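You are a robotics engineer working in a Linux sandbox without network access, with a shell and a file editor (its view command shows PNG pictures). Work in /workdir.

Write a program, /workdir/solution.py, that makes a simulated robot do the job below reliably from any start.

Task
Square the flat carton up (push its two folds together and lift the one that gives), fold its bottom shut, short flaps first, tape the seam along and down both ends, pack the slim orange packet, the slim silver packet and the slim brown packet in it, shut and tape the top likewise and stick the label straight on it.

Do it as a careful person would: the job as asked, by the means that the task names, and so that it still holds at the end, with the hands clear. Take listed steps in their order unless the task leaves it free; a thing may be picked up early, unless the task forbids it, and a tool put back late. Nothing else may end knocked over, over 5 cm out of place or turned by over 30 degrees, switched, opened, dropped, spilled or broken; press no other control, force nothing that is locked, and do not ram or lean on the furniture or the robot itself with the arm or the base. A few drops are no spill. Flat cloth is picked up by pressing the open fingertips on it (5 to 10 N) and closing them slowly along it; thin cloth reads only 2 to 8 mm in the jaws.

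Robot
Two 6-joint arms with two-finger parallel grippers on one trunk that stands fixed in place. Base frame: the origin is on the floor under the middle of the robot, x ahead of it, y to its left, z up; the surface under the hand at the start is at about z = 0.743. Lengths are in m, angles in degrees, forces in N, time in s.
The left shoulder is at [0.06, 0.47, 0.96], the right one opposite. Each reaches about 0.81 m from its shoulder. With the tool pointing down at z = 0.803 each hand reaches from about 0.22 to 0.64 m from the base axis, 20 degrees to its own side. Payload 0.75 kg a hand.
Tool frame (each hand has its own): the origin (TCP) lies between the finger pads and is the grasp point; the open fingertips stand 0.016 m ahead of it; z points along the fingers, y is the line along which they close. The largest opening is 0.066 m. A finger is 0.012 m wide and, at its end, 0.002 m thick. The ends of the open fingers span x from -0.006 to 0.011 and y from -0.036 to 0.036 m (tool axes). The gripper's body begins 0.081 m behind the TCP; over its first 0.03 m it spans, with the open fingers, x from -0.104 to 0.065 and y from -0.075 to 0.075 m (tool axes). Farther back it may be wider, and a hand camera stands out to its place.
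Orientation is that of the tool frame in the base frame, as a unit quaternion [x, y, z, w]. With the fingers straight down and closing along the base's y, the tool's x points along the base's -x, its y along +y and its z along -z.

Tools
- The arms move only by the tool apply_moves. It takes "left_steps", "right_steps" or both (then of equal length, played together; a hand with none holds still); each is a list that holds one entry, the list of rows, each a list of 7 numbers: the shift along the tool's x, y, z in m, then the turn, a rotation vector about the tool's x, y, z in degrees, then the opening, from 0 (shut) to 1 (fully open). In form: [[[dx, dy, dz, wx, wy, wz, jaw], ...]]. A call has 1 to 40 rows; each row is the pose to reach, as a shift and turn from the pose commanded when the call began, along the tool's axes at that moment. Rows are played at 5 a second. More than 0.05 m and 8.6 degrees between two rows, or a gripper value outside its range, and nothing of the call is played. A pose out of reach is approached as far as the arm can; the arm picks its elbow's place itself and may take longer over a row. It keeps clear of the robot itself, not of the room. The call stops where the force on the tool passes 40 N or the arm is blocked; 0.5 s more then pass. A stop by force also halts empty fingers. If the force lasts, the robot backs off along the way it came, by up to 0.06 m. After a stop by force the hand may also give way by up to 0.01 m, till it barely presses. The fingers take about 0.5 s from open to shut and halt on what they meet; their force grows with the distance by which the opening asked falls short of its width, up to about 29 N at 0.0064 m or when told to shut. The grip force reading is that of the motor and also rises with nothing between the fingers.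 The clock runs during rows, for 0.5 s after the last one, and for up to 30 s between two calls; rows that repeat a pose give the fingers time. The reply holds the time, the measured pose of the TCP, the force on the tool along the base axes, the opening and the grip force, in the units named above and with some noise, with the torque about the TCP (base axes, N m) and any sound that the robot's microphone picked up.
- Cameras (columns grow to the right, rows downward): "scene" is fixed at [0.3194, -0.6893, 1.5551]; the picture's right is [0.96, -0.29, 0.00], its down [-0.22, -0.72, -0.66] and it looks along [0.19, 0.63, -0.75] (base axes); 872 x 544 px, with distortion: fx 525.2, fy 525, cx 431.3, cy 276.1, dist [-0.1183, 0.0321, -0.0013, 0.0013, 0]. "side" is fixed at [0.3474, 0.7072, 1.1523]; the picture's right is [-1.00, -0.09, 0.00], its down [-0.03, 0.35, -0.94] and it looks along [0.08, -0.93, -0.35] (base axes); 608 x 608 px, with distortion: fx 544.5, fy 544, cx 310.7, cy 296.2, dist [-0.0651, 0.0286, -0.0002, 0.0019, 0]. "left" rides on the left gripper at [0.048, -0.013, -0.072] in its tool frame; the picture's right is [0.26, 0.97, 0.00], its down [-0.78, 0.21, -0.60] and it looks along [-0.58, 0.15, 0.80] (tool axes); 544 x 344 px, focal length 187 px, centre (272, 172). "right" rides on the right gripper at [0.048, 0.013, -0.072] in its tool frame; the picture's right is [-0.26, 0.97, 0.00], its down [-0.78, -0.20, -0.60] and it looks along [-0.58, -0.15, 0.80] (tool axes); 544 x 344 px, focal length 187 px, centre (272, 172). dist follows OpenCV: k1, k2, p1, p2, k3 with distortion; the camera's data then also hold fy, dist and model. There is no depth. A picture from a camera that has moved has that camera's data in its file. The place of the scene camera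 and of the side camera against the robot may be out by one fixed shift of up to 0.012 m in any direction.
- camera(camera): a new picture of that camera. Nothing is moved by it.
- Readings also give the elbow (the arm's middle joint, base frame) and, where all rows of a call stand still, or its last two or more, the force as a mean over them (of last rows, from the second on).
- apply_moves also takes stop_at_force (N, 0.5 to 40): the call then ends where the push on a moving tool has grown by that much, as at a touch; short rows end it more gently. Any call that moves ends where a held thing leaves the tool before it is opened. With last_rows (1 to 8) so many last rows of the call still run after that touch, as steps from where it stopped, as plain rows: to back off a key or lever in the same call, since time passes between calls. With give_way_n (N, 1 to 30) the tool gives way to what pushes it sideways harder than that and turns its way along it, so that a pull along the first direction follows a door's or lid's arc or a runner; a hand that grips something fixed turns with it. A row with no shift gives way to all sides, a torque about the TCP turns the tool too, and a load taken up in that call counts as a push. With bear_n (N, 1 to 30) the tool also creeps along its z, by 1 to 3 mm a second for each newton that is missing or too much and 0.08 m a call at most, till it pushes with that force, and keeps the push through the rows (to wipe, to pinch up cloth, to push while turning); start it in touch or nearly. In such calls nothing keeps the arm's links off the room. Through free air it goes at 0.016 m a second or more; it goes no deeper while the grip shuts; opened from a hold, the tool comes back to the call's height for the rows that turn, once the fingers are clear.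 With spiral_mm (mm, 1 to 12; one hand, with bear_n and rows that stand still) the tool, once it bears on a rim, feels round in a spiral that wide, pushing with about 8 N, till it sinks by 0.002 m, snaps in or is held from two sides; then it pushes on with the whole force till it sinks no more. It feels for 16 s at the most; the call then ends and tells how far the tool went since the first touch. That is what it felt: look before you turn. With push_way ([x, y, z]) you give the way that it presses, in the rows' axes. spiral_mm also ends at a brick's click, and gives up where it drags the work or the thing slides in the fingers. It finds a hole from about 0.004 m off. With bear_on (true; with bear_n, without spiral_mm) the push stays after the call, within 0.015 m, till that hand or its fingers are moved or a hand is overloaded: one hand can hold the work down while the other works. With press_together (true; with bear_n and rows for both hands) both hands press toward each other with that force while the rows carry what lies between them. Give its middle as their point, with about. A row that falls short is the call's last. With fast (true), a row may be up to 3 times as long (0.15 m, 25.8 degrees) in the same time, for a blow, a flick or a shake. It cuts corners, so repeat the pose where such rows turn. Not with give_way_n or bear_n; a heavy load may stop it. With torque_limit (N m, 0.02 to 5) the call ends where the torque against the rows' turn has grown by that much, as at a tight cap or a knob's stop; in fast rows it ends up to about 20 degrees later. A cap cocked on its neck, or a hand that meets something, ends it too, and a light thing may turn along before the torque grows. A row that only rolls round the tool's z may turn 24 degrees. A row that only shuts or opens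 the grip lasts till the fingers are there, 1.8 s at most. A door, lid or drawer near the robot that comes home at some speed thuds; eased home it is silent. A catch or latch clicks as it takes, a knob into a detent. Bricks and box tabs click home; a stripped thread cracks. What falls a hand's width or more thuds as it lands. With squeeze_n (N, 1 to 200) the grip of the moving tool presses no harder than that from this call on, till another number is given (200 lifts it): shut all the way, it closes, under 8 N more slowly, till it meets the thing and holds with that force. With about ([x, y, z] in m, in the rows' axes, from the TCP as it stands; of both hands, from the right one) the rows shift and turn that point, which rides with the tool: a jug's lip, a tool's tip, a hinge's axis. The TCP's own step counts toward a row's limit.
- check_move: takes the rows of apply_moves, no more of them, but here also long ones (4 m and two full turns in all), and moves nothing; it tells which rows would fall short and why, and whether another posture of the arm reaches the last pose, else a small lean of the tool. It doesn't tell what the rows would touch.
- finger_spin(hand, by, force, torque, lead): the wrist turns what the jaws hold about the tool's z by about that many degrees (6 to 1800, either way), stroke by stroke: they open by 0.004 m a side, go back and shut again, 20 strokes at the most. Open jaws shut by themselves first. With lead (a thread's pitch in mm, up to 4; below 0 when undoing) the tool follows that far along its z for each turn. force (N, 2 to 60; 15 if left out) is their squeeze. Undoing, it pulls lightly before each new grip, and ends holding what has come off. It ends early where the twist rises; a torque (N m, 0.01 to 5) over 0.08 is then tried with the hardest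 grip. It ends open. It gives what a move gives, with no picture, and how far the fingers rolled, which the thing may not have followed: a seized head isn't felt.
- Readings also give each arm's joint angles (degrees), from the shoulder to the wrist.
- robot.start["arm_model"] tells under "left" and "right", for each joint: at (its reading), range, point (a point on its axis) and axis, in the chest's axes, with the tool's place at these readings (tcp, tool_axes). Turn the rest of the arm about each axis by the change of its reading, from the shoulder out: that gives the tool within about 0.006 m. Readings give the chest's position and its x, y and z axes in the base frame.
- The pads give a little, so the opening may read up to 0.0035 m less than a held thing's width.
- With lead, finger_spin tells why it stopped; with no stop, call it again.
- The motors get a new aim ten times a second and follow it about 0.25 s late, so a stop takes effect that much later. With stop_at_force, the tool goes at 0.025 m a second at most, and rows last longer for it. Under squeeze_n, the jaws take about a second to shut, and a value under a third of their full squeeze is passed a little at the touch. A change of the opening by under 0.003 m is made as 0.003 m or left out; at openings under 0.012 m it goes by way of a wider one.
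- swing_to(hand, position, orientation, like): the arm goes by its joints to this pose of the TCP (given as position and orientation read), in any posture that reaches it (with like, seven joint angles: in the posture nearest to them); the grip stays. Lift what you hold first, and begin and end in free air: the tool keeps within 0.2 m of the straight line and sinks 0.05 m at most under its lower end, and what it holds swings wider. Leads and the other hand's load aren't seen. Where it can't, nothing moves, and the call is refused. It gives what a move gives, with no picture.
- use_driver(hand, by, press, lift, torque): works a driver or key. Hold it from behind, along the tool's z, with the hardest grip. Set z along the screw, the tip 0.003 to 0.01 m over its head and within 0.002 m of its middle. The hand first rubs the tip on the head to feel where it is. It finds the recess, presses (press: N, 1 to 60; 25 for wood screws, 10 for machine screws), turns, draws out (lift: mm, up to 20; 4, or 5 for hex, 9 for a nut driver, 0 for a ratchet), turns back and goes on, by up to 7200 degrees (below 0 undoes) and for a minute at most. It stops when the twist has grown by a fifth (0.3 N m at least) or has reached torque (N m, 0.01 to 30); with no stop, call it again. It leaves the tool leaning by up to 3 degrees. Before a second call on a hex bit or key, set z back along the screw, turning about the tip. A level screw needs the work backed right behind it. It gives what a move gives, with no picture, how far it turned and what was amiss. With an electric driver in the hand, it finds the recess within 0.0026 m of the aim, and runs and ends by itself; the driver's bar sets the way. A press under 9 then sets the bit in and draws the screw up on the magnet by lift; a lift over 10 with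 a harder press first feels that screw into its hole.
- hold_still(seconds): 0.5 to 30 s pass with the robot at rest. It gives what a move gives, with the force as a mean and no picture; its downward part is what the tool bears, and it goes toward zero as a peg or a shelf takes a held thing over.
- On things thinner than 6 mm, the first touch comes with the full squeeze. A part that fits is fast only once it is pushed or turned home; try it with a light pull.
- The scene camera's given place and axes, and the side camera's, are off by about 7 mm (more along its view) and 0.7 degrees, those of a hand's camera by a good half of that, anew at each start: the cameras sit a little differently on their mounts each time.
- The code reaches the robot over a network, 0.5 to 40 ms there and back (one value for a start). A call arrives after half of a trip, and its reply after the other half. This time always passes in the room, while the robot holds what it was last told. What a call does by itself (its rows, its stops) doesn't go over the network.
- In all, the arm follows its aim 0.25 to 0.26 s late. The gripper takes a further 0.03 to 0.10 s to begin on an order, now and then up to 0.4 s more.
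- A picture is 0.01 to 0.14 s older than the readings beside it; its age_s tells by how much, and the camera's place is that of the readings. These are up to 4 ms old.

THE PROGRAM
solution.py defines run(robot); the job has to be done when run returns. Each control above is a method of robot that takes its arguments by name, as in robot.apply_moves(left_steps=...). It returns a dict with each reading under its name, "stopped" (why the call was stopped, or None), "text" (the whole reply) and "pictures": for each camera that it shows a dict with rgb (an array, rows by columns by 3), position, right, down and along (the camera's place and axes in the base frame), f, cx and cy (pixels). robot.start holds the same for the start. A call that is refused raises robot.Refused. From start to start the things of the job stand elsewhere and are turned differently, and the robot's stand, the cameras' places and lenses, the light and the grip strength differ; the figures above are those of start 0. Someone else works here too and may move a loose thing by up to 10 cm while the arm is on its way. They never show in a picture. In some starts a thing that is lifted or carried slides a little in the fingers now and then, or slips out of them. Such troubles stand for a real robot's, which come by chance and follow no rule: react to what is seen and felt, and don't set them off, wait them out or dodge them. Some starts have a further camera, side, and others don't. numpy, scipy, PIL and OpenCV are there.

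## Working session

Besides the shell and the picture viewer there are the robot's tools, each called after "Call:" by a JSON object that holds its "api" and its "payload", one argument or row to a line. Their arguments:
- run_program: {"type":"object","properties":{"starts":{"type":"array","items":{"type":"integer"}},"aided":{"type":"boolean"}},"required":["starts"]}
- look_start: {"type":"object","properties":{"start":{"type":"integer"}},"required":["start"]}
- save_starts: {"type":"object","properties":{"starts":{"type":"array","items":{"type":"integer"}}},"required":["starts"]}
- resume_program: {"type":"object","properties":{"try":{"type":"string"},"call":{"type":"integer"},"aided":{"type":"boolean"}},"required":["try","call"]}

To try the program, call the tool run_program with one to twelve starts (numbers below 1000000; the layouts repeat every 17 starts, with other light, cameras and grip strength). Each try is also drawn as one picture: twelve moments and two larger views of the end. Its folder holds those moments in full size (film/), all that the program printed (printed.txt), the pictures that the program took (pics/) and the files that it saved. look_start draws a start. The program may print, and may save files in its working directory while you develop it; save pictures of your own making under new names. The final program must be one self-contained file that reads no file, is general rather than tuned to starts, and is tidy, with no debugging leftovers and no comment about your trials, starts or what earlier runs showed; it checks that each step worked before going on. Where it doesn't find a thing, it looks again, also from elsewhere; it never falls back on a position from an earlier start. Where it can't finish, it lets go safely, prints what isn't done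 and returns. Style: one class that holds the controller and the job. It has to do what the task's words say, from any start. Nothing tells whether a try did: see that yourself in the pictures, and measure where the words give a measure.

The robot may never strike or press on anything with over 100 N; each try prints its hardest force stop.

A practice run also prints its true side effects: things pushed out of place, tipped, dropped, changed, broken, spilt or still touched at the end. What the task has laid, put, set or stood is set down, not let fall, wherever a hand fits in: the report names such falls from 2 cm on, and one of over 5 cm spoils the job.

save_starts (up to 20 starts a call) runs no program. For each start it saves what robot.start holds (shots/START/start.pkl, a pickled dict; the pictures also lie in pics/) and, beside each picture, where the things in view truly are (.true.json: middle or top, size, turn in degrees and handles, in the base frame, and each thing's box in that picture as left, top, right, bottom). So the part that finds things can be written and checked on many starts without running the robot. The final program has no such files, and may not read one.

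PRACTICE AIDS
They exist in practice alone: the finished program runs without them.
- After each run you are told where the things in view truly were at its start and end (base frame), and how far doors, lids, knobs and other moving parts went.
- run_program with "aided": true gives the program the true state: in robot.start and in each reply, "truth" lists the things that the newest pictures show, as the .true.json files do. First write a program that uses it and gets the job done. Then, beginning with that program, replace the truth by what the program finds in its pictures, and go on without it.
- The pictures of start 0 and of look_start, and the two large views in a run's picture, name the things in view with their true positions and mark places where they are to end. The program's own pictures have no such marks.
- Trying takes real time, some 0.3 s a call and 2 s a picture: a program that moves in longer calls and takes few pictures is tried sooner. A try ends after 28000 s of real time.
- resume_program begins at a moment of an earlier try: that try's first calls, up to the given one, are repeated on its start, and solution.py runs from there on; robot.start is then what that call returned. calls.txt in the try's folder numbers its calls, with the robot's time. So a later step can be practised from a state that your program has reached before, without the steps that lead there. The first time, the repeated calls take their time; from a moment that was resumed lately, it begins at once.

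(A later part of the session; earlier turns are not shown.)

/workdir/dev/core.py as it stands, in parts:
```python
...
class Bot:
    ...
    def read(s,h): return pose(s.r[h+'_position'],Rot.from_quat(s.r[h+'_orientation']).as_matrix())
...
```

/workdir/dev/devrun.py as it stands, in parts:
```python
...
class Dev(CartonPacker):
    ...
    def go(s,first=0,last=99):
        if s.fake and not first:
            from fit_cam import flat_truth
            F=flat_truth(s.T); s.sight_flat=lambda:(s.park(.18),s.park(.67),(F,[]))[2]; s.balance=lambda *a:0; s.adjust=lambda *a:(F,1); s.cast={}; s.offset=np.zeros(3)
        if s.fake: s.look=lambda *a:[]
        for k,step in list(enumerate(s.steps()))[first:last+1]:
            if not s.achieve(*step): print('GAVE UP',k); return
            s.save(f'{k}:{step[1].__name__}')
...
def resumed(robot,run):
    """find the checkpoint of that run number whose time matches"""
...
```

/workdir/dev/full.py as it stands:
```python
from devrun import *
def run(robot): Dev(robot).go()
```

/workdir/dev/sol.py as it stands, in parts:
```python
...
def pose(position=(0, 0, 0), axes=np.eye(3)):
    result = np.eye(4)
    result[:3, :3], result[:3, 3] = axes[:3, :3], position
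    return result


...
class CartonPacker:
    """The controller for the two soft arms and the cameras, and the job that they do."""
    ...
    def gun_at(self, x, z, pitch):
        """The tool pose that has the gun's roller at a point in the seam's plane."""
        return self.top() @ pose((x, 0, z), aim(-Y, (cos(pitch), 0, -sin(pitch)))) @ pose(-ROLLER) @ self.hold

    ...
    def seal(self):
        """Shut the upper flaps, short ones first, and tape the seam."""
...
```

```bash
cat > /tmp/lat.py <<'EOF'
import glob,re,sys
for f in sorted(sum([glob.glob(f'/workdir/runs/{r}_start*/log.txt') for r in sys.argv[1:]],[])):
    L=open(f).read().split('\n'); cur=None; res=[]
    marks=[(int(l.split()[1]),l.split()[2]) for l in open(f.replace('log.txt','out.txt')) if l.startswith('  tape')]
    for i,l in enumerate(L):
        if 'roller (0.16' in l: cur=[]; res.append((int(L[i-1].split()[0]),cur))
        if l.startswith('    roller') and cur is not None:
            cur.append(l.split()[-1].split(',')[1]+('*' if 'rip' in L[i-1] else ' ')); 
            if '(-0.142' in l: cur[-1]='|p'+l.split(',')[2].strip()+' '+cur[-1].rjust(4)
    for n,c in res:
        m=[x for k,x in marks if n<k<n+70]
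        print(f.split('/')[-2][:3],f.split('/')[-2][9:].rjust(4),n,''.join(x.rjust(4) for x in c[:19]),(m[0][:7]+' '+str(m[0][7:-7].count('.'))+' '+m[0][-7:]) if m and '.' in m[0] else '')
EOF
cd /workdir/dev; ./py /tmp/lat.py 082 086 088 093 094
```

```text
082   43 223  -3   0  -2* -3* -1   1   2   4* -0*  2*  3*  2   5 |p12   6   5*  8   7*  7*  8  
082   43 617  -4   2  -1* -1*  0   0   1   3*  1*  1*  0*  6   4 |p20   3   5*  5*  4   4*  1* 
082   44 225  -5  -1* -2  -2* -1  -0   3   0* -1*  0*  1*  0   0 |p12   1   2   1*  2   1*  2  
082   44 605   0   2  -0* -2* -1  -2   2   3*  0* -2* -2* -1   1 |p20   5   4   3*  4   2*  3* 
082   45 220  -2   0   2*  2* -1   2   3   2* -3*  1*  0*  5   5 |p12   6   1   1*  2   2*  1  
082   45 604  -3  -4  -1*  1* -4  -1  -0  -2* -2* -5* -3* -1  -1 |p20  -1   0   0* -3* -4* -4* 
082   46 222   1   2   1*  1*  2   4   1   2*  2*  0* -0*  1   1 |p12   5   9*  6*  5   8*  8  
082   46 688   3   1   0*  4*  7   6   6   1* -2* -6* -5* -5  -4 |p20  -0  -1   2* -0  -0* -0* 
082   47 284  -1   0   4*  3*  2   2   1   1* -2* -2* -0*  1  -0 |p12   4   6*  6*  6   6*  5  
082   47 660   1  -2  -1* -1*  0  -2  -2  -1* -4* -3* -5* -2  -3 |p24   3   1*  1*  2   0*  2* 
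082   49 224  10   7*  6   6*  9   9   8  10*  6* -0* -0* -1  -2 |p12   3   2   6*  4   4*  3  
082   49 596   2  -2  -3* -1*  1   2  -1  -1* -4* -4* -2* -1  -0 |p20  -1  -2  -1* -1* -0* -0* 
082   50 227   9   0   1*  4*  4   2   1   5*  2* -1* -4* -2  -1 |p12   2   3*  3   3*  4   3  
082   50 598  -1  -5* -6  -3* -3  -5  -4  -3* -3* -6* -7* -2  -3 |p20  -4  -4  -4* -5* -3* -6* 
082   51 225   1   2   1*  4*  3   3   3   2* -1* -2* -1*  2  -1 |p12   2   3   2*  3*  3*  1  
082   51 621   2   1  -2* -1* -0  -1   0   2* -3* -6* -6* -4  -2 |p20   5   1   3*  2   4*  4* 
086 1003 232  -4   1   1*  1*  0   1   1   3* -3*  4*  4*  7   8 |p12  13  12  12*  9* 10* 10  
086 1003 617  -2   5   4*  4*  4   3   5   5*  2* -4* -6* -1   1 |p20  -3  -4  -2* -3* -5* -3* 
086 1015 230   5   1   0*  2*  3   2   5   3*  3* -1* -1*  1   2 |p12   6   7*  9*  6   6*  7  
086 1015 601   4  -0   1*  1* -2   0   2   2* -2* -5* -4* -1  -3 |p20   5   3   2*  1   2*  3* 
088   56 221  -6  -1  -4* -1* -0  -1   2   2* -1*  2*  5*  3   4 |p12   6   6   5*  3*  1*  0  
088   59 221   6   1   1*  2*  1   1   1   4*  2* -1* -2*  1   3 |p12   6   6*  5*  4   7*  3  
093   62 253  -0  -5  -5* -5* -3* -4  -4  -4  -6* -2* -5  -0   2 |p12   7   6*  6   6*  3*  2  
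093   62 649  -2  -4  -5* -6* -5  -3  -4  -4* -5* -9* -6* -2  -3 |p20   0  -3  -0* -1  -1* -3* 
093   63 221   2   3   1*  3*  2   2   4   5*  1*  4*  2*  3   4 |p12   4   4   2*  3*  4*  5  
093   63 625   0   2  -3* -3* -1   1   1   1* -1* -5* -6* -2  -2 |p20   2  -1* -1*  0  -3*  1* 
093   64 223 -10  -3  -4* -0*  2   3   2   0* -3*  3*  4*  6   6 |p12   8   7*  8   8*  7*  5  
093   64 634  -2   2   1*  5*  7   6   8   5* -2* -2* -4*  0  -0 |p20   1   1* -1* -2  -3* -3* 
093   66 220  -1  -1  -5  -1* -2  -2  -2   0* -2* -4* -2*  1   1 |p12   2   3*  2*  1*  1  -0  ####### 0 #####..
093   66 348   0  -2  -4   3*  0  -0  -2   1* -2* -1*  2*  5   6 |p12   7   7   5*  6*  6   4  
093   66 727   0  -5  -5   0* -1  -1  -0   2* -5* -3* -4*  0  -1 |p20   0  -2  -2* -4* -4* -7* 
093   67 252  -5  -3  -2* -1* -2  -2   1  -0* -1*  0*  1*  1   3 |p12   7   6*  6*  5   5*  7  
093   67 620  -8  -5  -6* -6* -6  -4  -4  -4* -7* -6* -5* -3  -3 |p20   2  -1   0* -0  -3*  0* 
093   68 219  -3   1   0*  2*  8   7   8   6*  5*  1*  1*  3   5 |p12   6   8   7*  8*  7*  5  
093   68 750  11  -2*  1   4*  8   9   9   3*  1*  0* -1*  3   4 |p20   4   5*  4   4*  4*  5* 
093   69 219   3   0* -1   2*  2   2   1   1* -5* -1* -1*  1   2 |p12   5   4   1*  1   3*  0  
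093   69 604  16  -3  -3* -0* -1  -1  -1   1* -1* -3* -2*  0   1 |p24   5   4*  2*  4*  3*  4* 
094   65 225   2  -1  -3  -0*  0  -0   1   1*  1*  2*  3*  3   5 |p12   3   4   6*  4   4*  5  
094   65 678  -2  -4  -3* -4*  0   1  -1  -2* -1* -2*  0*  3   2 |p20  -0  -2  -2*  0   0*  1* 
094   72 308   6  -1  -4   0*  3   4   3   3* -0*  0*  1*  1   0 |p12  -2  -1  -0*  2   0* -1  
094   72 683   3  -2  -5* -3* -4  -2  -1  -0* -4* -6* -7* -4  -4 |p20   1   2*  1   3*  2*  2* 
094   75 224  -0  -5  -5  -3* -5  -1  -3  -1*  0* -0*  1*  2   3 |p12   7   6* 10*  9   7*  8  
094   75 599  -3  -6  -7* -7* -4  -5  -4  -2* -4* -3* -2*  1   1 |p20   2   1* -1* -2  -2* -1* 
094   77 222  -3  -2  -3  -0*  0   1  -1   6*  1*  2*  1*  3   4 |p12  13  11  12* 12  12* 11  
094   77 616  -3  -6  -7* -3* -4  -5  -1  -2* -5* -2* -4* -2  -1 |p20   8   7*  6   3*  5*  6* 
094   81 310  -6  -8  -6  -5* -6  -6  -5  -5* -6* -3* -3*  2   2 |p12   4   4*  3*  1*  1   0  
094   81 673   0   1  -2   1*  2   3   2   2* -1* -8* -8* -5  -4 |p20  -1  -3  -1* -1  -0* -2* 
094   82 220  -9  -4  -5  -0* -4  -2  -3  -2* -2* -0* -0*  3   3 |p12   6   6   7*  6*  7   5  
094   82 700   0  -1  -3   1*  2   1   2  -0* -1* -5* -4*  1   1 |p20   1   1  -0*  2*  0* -0* 
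```

```bash
cd /workdir/dev; for r in 093_start66 093_start67 094_start82; do echo $r; grep -B1 "roller (0.1[36][50]*, -0.0[45]\|roller (0.113\|roller (0.115, -\|roller (0.112" /workdir/runs/$r/log.txt | grep -v '^--' | sed 's/| c \([^ ]*\) \([^ ]*\) t90 w.* t[-0-9,?]*/\1 \2/' | paste - - | cut -c1-170; done; grep hold /workdir/runs/093_start66/out.txt | head -8
```

```text
093_start66
220 roll:1253 move | r e -1,-0,0 F -5,-3,-6 w22 0.457,-0.021,0.876 y153	    roller (0.16, -0.045, 80, 0, 0) 154,-1,-42
224 roll:1253 move | r e 3,0,-3 F 6,2,-3 w22 0.457,-0.021,0.876 y153	    roller (0.135, -0.045, 80, 0, 0) 134,-1,-46
225 roll:1253 move | r e 3,-1,-1 F 8,0,-3 w23 0.457,-0.021,0.876 y153	    roller (0.113, -0.045, 80, -6, 0) 134,-5,-43
226 roll:1253 move | r e -0,1,1 F -1,-4,-7 w23 0.457,-0.020,0.876 y153 heard: rip	    roller (0.115, -0.008, 80, -6, 0) 133,-1,-5
229 roll:1253 move | r e 1,0,-4 F 6,4,-1 w22 0.457,-0.020,0.876 y153	    roller (0.112, 0.02, 80, 0, 0) 113,-2,16
348 roll:1253 move | r e -0,0,0 F -4,-3,-5 w22 0.459,-0.019,0.876 y153	    roller (0.16, -0.045, 80, 0, 0) 154,0,-42
352 roll:1253 move | r e 1,-0,-2 F 6,2,-2 w22 0.459,-0.019,0.876 y153	    roller (0.135, -0.045, 80, 0, 0) 133,-2,-46
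353 roll:1253 move | r e 2,-3,-2 F 9,-1,-2 w23 0.459,-0.019,0.876 y153	    roller (0.113, -0.045, 80, -6, 0) 135,-4,-44
354 roll:1253 move | r e -2,2,1 F -0,-5,-7 w23 0.459,-0.020,0.876 y153 heard: rip	    roller (0.115, -0.008, 80, -6, 0) 134,3,-5
357 roll:1253 move | r e 1,-0,-3 F 6,3,-1 w22 0.459,-0.020,0.876 y153	    roller (0.112, 0.02, 80, 0, 0) 111,-2,16
727 roll:1253 move | r e -0,-0,-0 F -4,-2,-5 w22 0.466,0.003,0.791 y-25	    roller (0.16, -0.045, 80, 0, 0) 157,0,-41
731 roll:1253 move | r e 2,-1,-4 F 6,1,-3 w22 0.466,0.003,0.791 y-25	    roller (0.135, -0.045, 80, 0, 0) 136,-5,-48
732 roll:1253 move | r e 2,-2,-3 F 8,0,-4 w23 0.466,0.003,0.791 y-25	    roller (0.113, -0.045, 80, -6, 0) 137,-5,-47
733 roll:1253 move | r e -1,1,-4 F 4,-2,-7 w23 0.466,0.003,0.791 y-25 heard: rip	    roller (0.115, -0.008, 80, -6, 0) 135,0,-10
736 roll:1253 move | r e 1,1,-5 F 5,4,-2 w22 0.466,0.003,0.791 y-25	    roller (0.112, 0.02, 80, 0, 0) 112,-0,14
093_start67
252 roll:1253 move | r e -1,-1,-3 F -4,-3,-6 w22 0.464,-0.027,0.883 y150	    roller (0.16, -0.045, 80, 0, 0) 157,-5,-46
256 roll:1253 move | r e -1,-1,-3 F 6,3,-3 w22 0.464,-0.027,0.883 y150	    roller (0.135, -0.045, 80, 0, 0) 137,-3,-45
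257 roll:1253 move | r e 2,-2,-1 F 7,-1,-3 w22 0.464,-0.027,0.883 y150 heard: rip	    roller (0.113, -0.045, 80, -6, 0) 136,-2,-43
258 roll:1253 move | r e -0,-0,1 F 1,-4,-6 w22 0.464,-0.027,0.883 y150 heard: rip	    roller (0.115, -0.008, 80, -6, 0) 135,-1,-4
261 roll:1253 move | r e 1,1,-2 F 6,2,-1 w22 0.464,-0.027,0.883 y150	    roller (0.112, 0.02, 80, 0, 0) 115,1,18
620 roll:1253 move | r e -2,-1,0 F -6,-2,-5 w22 0.468,-0.001,0.799 y-24	    roller (0.16, -0.045, 80, 0, 0) 150,-8,-43
624 roll:1253 move | r e 1,-3,-4 F 6,2,-3 w22 0.468,-0.001,0.799 y-24	    roller (0.135, -0.045, 80, 0, 0) 133,-5,-47
625 roll:1253 move | r e 3,-4,-1 F 10,1,-5 w22 0.468,-0.001,0.799 y-24 heard: rip	    roller (0.113, -0.045, 80, -6, 0) 134,-6,-44
626 roll:1253 move | r e 1,-3,-2 F 5,-3,-7 w22 0.468,-0.001,0.799 y-24 heard: rip	    roller (0.115, -0.008, 80, -6, 0) 134,-6,-7
629 roll:1253 move | r e -1,0,-5 F 5,3,-3 w22 0.468,-0.001,0.799 y-24	    roller (0.112, 0.02, 80, 0, 0) 110,-4,16
094_start82
220 roll:1261 move | r e -2,-1,-1 F -1,-1,-4 w22 0.466,-0.029,0.882 y150	    roller (0.16, -0.055, 80, 0, 0) 156,-9,-55
224 roll:1261 move | r e 1,-1,-4 F 6,3,-4 w22 0.466,-0.029,0.882 y150	    roller (0.135, -0.055, 80, 0, 0) 136,-4,-56
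225 roll:1261 move | r e 1,-2,-1 F 8,-1,-3 w23 0.466,-0.029,0.882 y150	    roller (0.113, -0.055, 80, -6, 0) 137,-5,-53
226 roll:1261 move | r e -2,3,1 F -1,-4,-7 w23 0.465,-0.030,0.882 y150 heard: rip	    roller (0.115, -0.008, 80, -6, 0) 136,-0,-4
229 roll:1261 move | r e -0,1,-3 F 6,3,-1 w22 0.465,-0.030,0.882 y150	    roller (0.112, 0.02, 80, 0, 0) 114,-3,18
700 roll:1261 move | r e -1,1,1 F -4,-3,-6 w22 0.469,-0.008,0.798 y-26	    roller (0.16, -0.055, 80, 0, 0) 155,0,-53
704 roll:1261 move | r e 2,-1,-3 F 7,2,-4 w22 0.469,-0.008,0.798 y-26	    roller (0.135, -0.055, 80, 0, 0) 134,-1,-56
705 roll:1261 move | r e 3,-4,-2 F 10,-0,-5 w23 0.469,-0.008,0.798 y-26	    roller (0.113, -0.055, 80, -6, 0) 134,-3,-55
706 roll:1261 move | r e -1,1,-3 F 4,-3,-8 w23 0.469,-0.008,0.798 y-26 heard: rip	    roller (0.115, -0.008, 80, -6, 0) 133,1,-9
709 roll:1261 move | r e -0,1,-3 F 6,3,-3 w22 0.469,-0.008,0.798 y-26	    roller (0.112, 0.02, 80, 0, 0) 108,2,16
  hold 217 -2,-1,-1 sag 50 roller err 4,1,-1 rot 0.1,-0.4,1.3 n 97
  hold 223 -2,-1,2 sag 50 roller err 2,-1,-2 rot -0.1,-0.0,-0.9 n 119
  hold 232 -3,-1,1 sag 50 roller err 1,-1,0 rot -0.9,-0.1,-1.0 n 120
  hold 244 -1,-1,-0 sag 50 roller err 2,4,3 rot 0.6,0.7,0.2 n 98
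  hold 345 -4,-2,-0 sag 48 roller err 4,-0,3 rot -0.2,-2.2,0.7 n 95
  hold 351 -3,-1,0 sag 48 roller err 1,-0,-0 rot 0.9,-0.7,-1.0 n 119
  hold 360 -4,-1,1 sag 48 roller err 1,-0,-0 rot 0.3,-0.7,-1.0 n 108
  hold 372 -3,-0,-2 sag 48 roller err 2,6,6 rot 0.5,-0.5,0.6 n 97
```

```bash
cd /workdir/dev; cat > exp.py <<'EOF'
from devrun import *
def run(robot):
    s,k=resumed(robot,'093')
    old=Dev.roll
    def roll(s,*st):
        if st[0][0]==0.135:
            st=((0.135,-.045,80,0,0),*[(x,-.045,80,-6,0) for x in(.113,.108,.103,.098,.093)],(0.095,-.008,80,-6,0),*st[3:])
        old(s,*st)
    Dev.roll=roll
    s.go(k,k)
EOF
```

```text
(no output)
```

Call:
{"api": "resume_program", "payload": {
  "try": "093_start66",
  "call": 141,
  "aided": true
}}

```text
start 66: the program ran to its end; ended at 480 s after 140 calls; force stops 0; side effects: none; picture: runs/105_start66/film.png
truly, at the start (base frame, m): flat carton middle [0.436, -0.034, 0.741], turned -89.0 degrees; slim orange packet middle [0.339, 0.336, 0.751], turned 85.0 degrees; flat carton inside top [0.392, -0.034, 0.828], turned -89.0 degrees; slim silver packet middle [0.407, 0.246, 0.751], turned -99.0 degrees; slim brown packet middle [0.504, 0.266, 0.751], turned -106.0 degrees; label middle [0.631, 0.202, 0.814], turned -108.0 degrees; flat carton left bottom flap middle [0.346, 0.0, 0.748], turned to 0.0 degrees (shut 90.0, open 0.0); flat carton front bottom flap middle [0.343, -0.035, 0.741], turned to 0.0 degrees (shut 90.0, open 0.0); flat carton left wall middle [0.436, 0.001, 0.748], turned to 2.0 degrees (shut 90.0, open 0.0); flat carton back bottom flap middle [0.345, -0.205, 0.751], turned to 0.0 degrees (shut 90.0, open 0.0); flat carton right bottom flap middle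 [0.349, -0.24, 0.744], turned to -0.0 degrees (shut 90.0, open 0.0); flat carton back wall middle [0.438, -0.204, 0.751], turned to 178.0 degrees (shut 90.0, open 0.0); flat carton left top flap middle [0.526, 0.002, 0.748], turned to 0.0 degrees (shut 90.0, open 0.0); flat carton right wall middle [0.439, -0.239, 0.744], turned to 2.0 degrees (shut 90.0, open 0.0); flat carton front top flap middle [0.53, -0.033, 0.741], turned to 0.0 degrees (shut 90.0, open 0.0); flat carton back top flap middle [0.532, -0.203, 0.751], turned to 0.0 degrees (shut 90.0, open 0.0)
truly, at the end (base frame, m): flat carton middle [0.465, -0.027, 0.876], turned 151.0 degrees; slim orange packet middle [0.339, 0.336, 0.751], turned 85.0 degrees; flat carton inside top [0.422, -0.102, 0.92], turned 151.0 degrees; slim silver packet middle [0.407, 0.246, 0.751], turned -99.0 degrees; slim brown packet middle [0.504, 0.266, 0.751], turned -106.0 degrees; label middle [0.631, 0.202, 0.814], turned -108.0 degrees; flat carton left bottom flap middle [0.491, -0.141, 0.92], turned to 92.6 degrees (shut 90.0, open 0.0); flat carton right bottom flap middle [0.354, -0.064, 0.921], turned to 92.3 degrees (shut 90.0, open 0.0); flat carton left wall middle [0.528, -0.162, 0.876], turned to 89.8 degrees (shut 90.0, open 0.0); flat carton right wall middle [0.316, -0.042, 0.876], turned to 89.8 degrees (shut 90.0, open 0.0); flat carton back bottom flap middle [0.401, -0.14, 0.926], turned to 90.3 degrees (shut 90.0, open 0.0); flat carton front bottom flap middle [0.444, -0.064, 0.926], turned to 90.4 degrees (shut 90.0, open 0.0); flat carton back wall middle [0.379, -0.178, 0.876], turned to 90.2 degrees (shut 90.0, open 0.0); flat carton left top flap middle [0.528, -0.162, 0.786], turned to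 0.0 degrees (shut 90.0, open 0.0); flat carton right top flap middle [0.316, -0.042, 0.786], turned to -0.0 degrees (shut 90.0, open 0.0); red tape gun middle [0.473, -0.417, 0.768], turned 53.0 degrees
truly, parts that move: flat carton left bottom flap turns from 90 (shut) to 0 (open) degrees: 0 at the start, 0 to 152.3 on the way, 92.6 at the end; flat carton front bottom flap turns from 90 (shut) to 0 (open) degrees: 0 at the start, 0 to 90.4 on the way, 90.4 at the end; flat carton left wall turns from 90 (shut) to 0 (open) degrees: 2 at the start, 2 to 135 on the way, 89.8 at the end; flat carton back bottom flap turns from 90 (shut) to 0 (open) degrees: 0 at the start, -0.5 to 90.5 on the way, 90.3 at the end; flat carton right bottom flap turns from 90 (shut) to 0 (open) degrees: -0 at the start, -0 to 149.1 on the way, 92.3 at the end; flat carton back wall turns from 90 (shut) to 0 (open) degrees: 178 at the start, 45 to 178 on the way, 90.2 at the end; flat carton left top flap turns from 90 (shut) to 0 (open) degrees: 0 at the start, 0 to 0 on the way, 0 at the end; flat carton right wall turns from 90 (shut) to 0 (open) degrees: 2 at the start, 2 to 135 on the way, 89.8 at the end
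```

```bash
cd /workdir/dev; r=105_start66; grep -B1 "roller (" /workdir/runs/$r/log.txt | grep -v '^--' | sed 's/| c \([^ ]*\) \([^ ]*\) t90 w.* t[-0-9,?]*/\1 \2/' | paste - - | cut -c1-170; grep "hold\|tape" /workdir/runs/$r/out.txt | head -8
```

```text
221 roll:1266 move | r e 1,1,0 F 1,0,-3 w22 0.464,-0.026,0.876 y151	    roller (0.16, -0.055, 80, 0, 0) 155,0,-52
225 roll:1266 move | r e 1,1,-2 F 4,2,-3 w22 0.464,-0.026,0.876 y151	    roller (0.135, -0.045, 80, 0, 0) 135,-3,-46
226 roll:1266 move | r e 3,-2,-2 F 9,-1,-3 w23 0.464,-0.026,0.876 y151	    roller (0.113, -0.045, 80, -6, 0) 136,-5,-45
227 roll:1266 move | r e 4,-3,-2 F 9,-2,-3 w23 0.464,-0.026,0.876 y151	    roller (0.108, -0.045, 80, -6, 0) 135,-3,-45
228 roll:1266 move | r e 8,-6,-2 F 10,-0,-4 w23 0.464,-0.026,0.876 y151	    roller (0.103, -0.045, 80, -6, 0) 136,-4,-44
229 roll:1266 move | r e 10,-9,-2 F 11,-2,-5 w23 0.464,-0.027,0.876 y151	    roller (0.098, -0.045, 80, -6, 0) 135,-4,-45
230 roll:1266 move | r e 12,-13,-1 F 12,-1,-4 w23 0.463,-0.028,0.876 y150	    roller (0.093, -0.045, 80, -6, 0) 137,-2,-44
231 roll:1266 move | r e 5,-7,0 F 2,-6,-7 w24 0.463,-0.028,0.876 y150 heard: rip	    roller (0.095, -0.008, 80, -6, 0) 135,-9,-4
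232 roll:1266 move | r e 1,-3,1 F -1,-1,-5 w22 0.463,-0.028,0.876 y150	    roller (0.128, -0.002, 80, 0, 0) 135,-4,-2
233 roll:1266 move | r e -1,-2,2 F -4,-1,-8 w22 0.463,-0.028,0.876 y150	    roller (0.13, 0.018, 80, 0, 1) 133,-0,18
234 roll:1266 move | r e 0,0,-4 F 5,3,-2 w22 0.463,-0.028,0.876 y150	    roller (0.112, 0.02, 80, 0, 0) 113,-0,15
238 roll:1266 move | r e -1,2,-2 F 3,2,4 w22 0.463,-0.028,0.876 y150 heard: rip	    roller (0.115, 0.014, 80, 0, -6) 112,5,13
239 roll:1266 move | r e 1,-2,-2 F 3,2,3 w22 0.463,-0.028,0.876 y150 heard: rip	    roller (0.06, 0.014, 80, 0, -6) 64,0,13
243 roll:1266 move | r e 2,-1,-7 F -0,-3,0 w22 0.464,-0.027,0.876 y150 heard: rip, rip	    roller (-0.1, 0.014, 50, 0, -7) -92,-1,13
244 roll:1266 move | r e 1,-0,-7 F -0,-3,1 w22 0.464,-0.027,0.876 y150 heard: rip	    roller (-0.12, 0.014, 45, 0, -7) -114,-3,13
245 roll:1266 move | r e -2,-0,-0 F 0,-4,-5 w22 0.464,-0.027,0.876 y150	    roller (-0.13, 0.016, 30, 0, 0) -135,-1,14
246 roll:1266 move | r e 1,-0,1 F 1,-4,-3 w22 0.464,-0.027,0.876 y150	    roller (-0.143, 0.01, 15, 0, 0) -145,-1,8
250 roll:1266 move | r e 0,0,2 F 1,-4,-4 w22 0.464,-0.027,0.876 y150	    roller (-0.142, -0.006, 12, 0, 0) -146,3,-13
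251 roll:1266 move | r e 3,0,-4 F -2,4,-6 w22 0.464,-0.027,0.876 y150	    roller (-0.133, -0.006, 12, 4, 0) -135,1,-20
252 roll:1266 move | r e 5,-2,-3 F -4,7,-6 w23 0.464,-0.027,0.876 y150 heard: rip	    roller (-0.127, -0.006, 12, 7, 0) -134,1,-35
253 roll:1266 move | r e 6,-2,0 F -4,3,-2 w23 0.464,-0.027,0.876 y150 heard: rip	    roller (-0.127, -0.02, 12, 7, 0) -134,-0,-46
254 roll:1266 move | r e 6,-1,-0 F -4,2,-3 w23 0.465,-0.027,0.876 y150	    roller (-0.127, -0.04, 12, 7, 0) -136,0,-68
255 roll:1266 move | r e 6,-2,-2 F -4,6,-4 w23 0.465,-0.027,0.876 y150	    roller (-0.118, -0.025, 32, 7, 0) -135,-1,-49
256 roll:1266 move | r e 8,-2,-3 F -2,6,-4 w23 0.465,-0.027,0.876 y150 heard: snap	    roller (-0.118, -0.025, 42, 7, 0) -138,1,-45
257 roll:1266 move | r e 5,-1,-3 F -3,6,-5 w23 0.465,-0.027,0.876 y151	    roller (-0.118, -0.025, 52, 7, 0) -143,1,-41
258 roll:1266 move | r e 0,-0,-0 F 1,-5,-6 w23 0.465,-0.027,0.876 y151	    roller (-0.23, -0.02, 50, 0, 0) -260,4,-34
  hold 218 -4,-1,2 sag 50 roller err 5,-0,-1 rot 0.2,-0.8,1.0 n 94
  > tape_seam [12, 12] room 1.0 1.0
  hold 224 -3,-1,3 sag 51 roller err 1,0,-3 rot 0.4,0.2,-0.8 n 129
  hold 237 -5,-1,3 sag 50 roller err 1,0,0 rot -0.7,-0.5,-0.8 n 116
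  hold 249 -4,-0,-0 sag 50 roller err 2,4,4 rot 0.7,0.3,0.3 n 99
  tape 281 ####################################################.
```

```bash
cd /workdir/dev; cat > exp.py <<'EOF'
from devrun import *
def run(robot):
    s,k=resumed(robot,'093')
    old=Dev.roll; Dev.dy=0
    Dev.gun_at=lambda s,*a:pose(s.box[:3,1]*Dev.dy)@CartonPacker.gun_at(s,*a)
    def roll(s,*st):
        if st[0][0]==-0.1 and not s.room:
            for i,x in enumerate(np.arange(.04,-.101,-.02)):
                Dev.dy=-.008-.002*i; old(s,(x,.014,80-30*(i+1)/8,0,-7))
            Dev.dy=-.016; st=st[1:]
        old(s,*st)
    Dev.roll=roll
    s.tries=0
    try: s.seal()
    except RuntimeError as e: print(e)
EOF
```

```text
(no output)
```

Call:
{"api": "resume_program", "payload": {
  "try": "093_start66",
  "call": 141,
  "aided": true
}}

```text
start 66: the program ran to its end; ended at 480 s after 141 calls; force stops 0; side effects: none; picture: runs/106_start66/film.png
truly, at the start (base frame, m): flat carton middle [0.436, -0.034, 0.741], turned -89.0 degrees; slim orange packet middle [0.339, 0.336, 0.751], turned 85.0 degrees; flat carton inside top [0.392, -0.034, 0.828], turned -89.0 degrees; slim silver packet middle [0.407, 0.246, 0.751], turned -99.0 degrees; slim brown packet middle [0.504, 0.266, 0.751], turned -106.0 degrees; label middle [0.631, 0.202, 0.814], turned -108.0 degrees; flat carton left bottom flap middle [0.346, 0.0, 0.748], turned to 0.0 degrees (shut 90.0, open 0.0); flat carton front bottom flap middle [0.343, -0.035, 0.741], turned to 0.0 degrees (shut 90.0, open 0.0); flat carton left wall middle [0.436, 0.001, 0.748], turned to 2.0 degrees (shut 90.0, open 0.0); flat carton back bottom flap middle [0.345, -0.205, 0.751], turned to 0.0 degrees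 (shut 90.0, open 0.0); flat carton right bottom flap middle [0.349, -0.24, 0.744], turned to -0.0 degrees (shut 90.0, open 0.0); flat carton back wall middle [0.438, -0.204, 0.751], turned to 178.0 degrees (shut 90.0, open 0.0); flat carton left top flap middle [0.526, 0.002, 0.748], turned to 0.0 degrees (shut 90.0, open 0.0); flat carton right wall middle [0.439, -0.239, 0.744], turned to 2.0 degrees (shut 90.0, open 0.0); flat carton front top flap middle [0.53, -0.033, 0.741], turned to 0.0 degrees (shut 90.0, open 0.0); flat carton back top flap middle [0.532, -0.203, 0.751], turned to 0.0 degrees (shut 90.0, open 0.0)
truly, at the end (base frame, m): flat carton middle [0.462, -0.02, 0.876], turned 152.0 degrees; slim orange packet middle [0.339, 0.336, 0.751], turned 85.0 degrees; flat carton inside top [0.422, -0.096, 0.92], turned 152.0 degrees; slim silver packet middle [0.407, 0.246, 0.751], turned -99.0 degrees; slim brown packet middle [0.504, 0.266, 0.751], turned -106.0 degrees; label middle [0.631, 0.202, 0.814], turned -108.0 degrees; flat carton right bottom flap middle [0.351, -0.06, 0.92], turned to 93.1 degrees (shut 90.0, open 0.0); flat carton left bottom flap middle [0.491, -0.132, 0.918], turned to 95.5 degrees (shut 90.0, open 0.0); flat carton left wall middle [0.528, -0.153, 0.876], turned to 89.0 degrees (shut 90.0, open 0.0); flat carton right wall middle [0.313, -0.039, 0.876], turned to 89.0 degrees (shut 90.0, open 0.0); flat carton front bottom flap middle [0.442, -0.058, 0.926], turned to 90.5 degrees (shut 90.0, open 0.0); flat carton back bottom flap middle [0.399, -0.134, 0.926], turned to 90.3 degrees (shut 90.0, open 0.0); flat carton back wall middle [0.379, -0.172, 0.876], turned to 91.0 degrees (shut 90.0, open 0.0); flat carton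 right top flap middle [0.313, -0.039, 0.786], turned to -0.0 degrees (shut 90.0, open 0.0); flat carton left top flap middle [0.528, -0.153, 0.786], turned to 0.0 degrees (shut 90.0, open 0.0); red tape gun middle [0.47, -0.419, 0.768], turned 53.0 degrees
truly, parts that move: flat carton left bottom flap turns from 90 (shut) to 0 (open) degrees: 0 at the start, 0 to 157.1 on the way, 95.5 at the end; flat carton front bottom flap turns from 90 (shut) to 0 (open) degrees: 0 at the start, 0 to 90.5 on the way, 90.5 at the end; flat carton left wall turns from 90 (shut) to 0 (open) degrees: 2 at the start, 2 to 90.7 on the way, 89 at the end; flat carton back bottom flap turns from 90 (shut) to 0 (open) degrees: 0 at the start, 0 to 90.4 on the way, 90.3 at the end; flat carton right bottom flap turns from 90 (shut) to 0 (open) degrees: -0 at the start, -0 to 147 on the way, 93.1 at the end; flat carton back wall turns from 90 (shut) to 0 (open) degrees: 178 at the start, 89.3 to 178 on the way, 91 at the end; flat carton left top flap turns from 90 (shut) to 0 (open) degrees: 0 at the start, 0 to 0 on the way, 0 at the end; flat carton right wall turns from 90 (shut) to 0 (open) degrees: 2 at the start, 2 to 90.7 on the way, 89 at the end
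```

```bash
cd /workdir/dev; r=106_start66; grep -B1 "roller (" /workdir/runs/$r/log.txt | grep -v '^--' | sed 's/| c \([^ ]*\) \([^ ]*\) t90 w.* t[-0-9,?]*//' | paste - - | cut -c1-170; grep "hold\|tape" /workdir/runs/$r/out.txt | head -8
```

```text
219 roll:1266 move | r e -2,-1,-2 F -3,-2,-5 w22 	    roller (0.16, -0.055, 80, 0, 0) 151,-3,-54
223 roll:1266 move | r e 2,-2,-4 F 6,1,-2 w22 	    roller (0.135, -0.055, 80, 0, 0) 133,-4,-57
224 roll:1266 move | r e 6,-4,-2 F 9,-1,-2 w23 	    roller (0.113, -0.055, 80, -6, 0) 136,-4,-56
225 roll:1266 move | r e 0,0,0 F 0,-4,-7 w23  heard: rip	    roller (0.115, -0.008, 80, -6, 0) 134,2,-6
226 roll:1266 move | r e 2,-2,0 F -3,-3,-7 w22 	    roller (0.128, -0.002, 80, 0, 0) 132,-1,-3
227 roll:1266 move | r e 1,-1,2 F -4,-3,-7 w22 	    roller (0.13, 0.018, 80, 0, 1) 128,-0,19
228 roll:1266 move | r e 1,0,-4 F 5,3,-2 w22 	    roller (0.112, 0.02, 80, 0, 0) 109,2,14
232 roll:1266 move | r e -0,2,-2 F 0,0,5 w22  heard: rip	    roller (0.115, 0.014, 80, 0, -6) 109,-0,14
233 roll:1266 move | r e 2,-3,-2 F 3,2,4 w22  heard: rip	    roller (0.06, 0.014, 80, 0, -6) 61,-1,13
237 roll:1266 move | r e 1,-1,-2 F 4,2,4 w22  heard: rip	    roller (0.04, 0.014, 76.25, 0, -7) 39,-7,13
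238 roll:1266 move | r e 2,-1,-2 F 2,2,3 w22  heard: rip	    roller (0.02, 0.014, 72.5, 0, -7) 19,-10,13
239 roll:1266 move | r e 2,-1,-3 F 3,2,4 w22 	    roller (0.0, 0.014, 68.75, 0, -7) -1,-12,13
240 roll:1266 move | r e 2,-1,-3 F 2,3,3 w22  heard: rip	    roller (-0.019999999999999997, 0.014, 65.0, 0, -7) -19,-13,13
241 roll:1266 move | r e 1,-1,-4 F 1,0,3 w22 	    roller (-0.04, 0.014, 61.25, 0, -7) -42,-16,13
242 roll:1266 move | r e 3,-0,-7 F 0,0,5 w22 	    roller (-0.060000000000000005, 0.014, 57.5, 0, -7) -53,-15,12
243 roll:1266 move | r e 2,-1,-7 F -0,-2,2 w22 	    roller (-0.07999999999999999, 0.014, 53.75, 0, -7) -74,-22,13
244 roll:1266 move | r e 1,1,-7 F -0,-2,1 w22 	    roller (-0.1, 0.014, 50.0, 0, -7) -96,-21,13
245 roll:1266 move | r e 0,-2,-8 F -1,-4,0 w22 	    roller (-0.12, 0.014, 45, 0, -7) -116,-17,13
246 roll:1266 move | r e 0,-0,-1 F 1,-3,-4 w22  heard: snap	    roller (-0.13, 0.016, 30, 0, 0) -137,-13,12
247 roll:1266 move | r e 0,-0,1 F 1,-4,-4 w22 	    roller (-0.143, 0.01, 15, 0, 0) -149,-11,7
251 roll:1266 move | r e 1,-0,-1 F 1,-0,-4 w22 	    roller (-0.142, -0.006, 12, 0, 0) -147,-9,-14
252 roll:1266 move | r e 4,-2,-4 F -3,4,-5 w22 	    roller (-0.133, -0.006, 12, 4, 0) -137,-14,-21
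253 roll:1266 move | r e 5,-2,-3 F -5,6,-4 w23  heard: rip	    roller (-0.127, -0.006, 12, 7, 0) -136,-14,-33
254 roll:1266 move | r e 6,-1,-3 F -4,2,-2 w23  heard: rip	    roller (-0.127, -0.02, 12, 7, 0) -137,-11,-48
255 roll:1266 move | r e 6,-2,-1 F -6,2,-3 w23 	    roller (-0.127, -0.04, 12, 7, 0) -137,-12,-67
256 roll:1266 move | r e 6,-1,-5 F -3,3,-5 w23 	    roller (-0.118, -0.025, 32, 7, 0) -136,-13,-48
257 roll:1266 move | r e 7,-2,-4 F -4,7,-5 w23  heard: snap	    roller (-0.118, -0.025, 42, 7, 0) -137,-13,-44
258 roll:1266 move | r e 6,-2,-2 F -3,6,-4 w23 	    roller (-0.118, -0.025, 52, 7, 0) -144,-14,-40
259 roll:1266 move | r e 0,0,-1 F 1,-5,-5 w23 	    roller (-0.23, -0.02, 50, 0, 0) -258,-11,-33
  hold 216 -3,-2,2 sag 49 roller err 4,-0,-3 rot -0.9,0.2,0.7 n 101
  > tape_seam [12, 12] room 1.0 1.0
  hold 222 -0,-2,1 sag 50 roller err 1,2,-2 rot 0.5,0.1,-0.5 n 127
  hold 231 -4,-1,2 sag 51 roller err 1,0,-0 rot -1.7,0.0,-0.7 n 117
  hold 250 -2,-0,1 sag 50 roller err 2,5,5 rot 0.9,-0.0,0.5 n 101
  tape 282 #####.................##############################.
the tape has a gap
```

```bash
cd /workdir/dev; cp full.py exp.py
```

```text
(no output)
```

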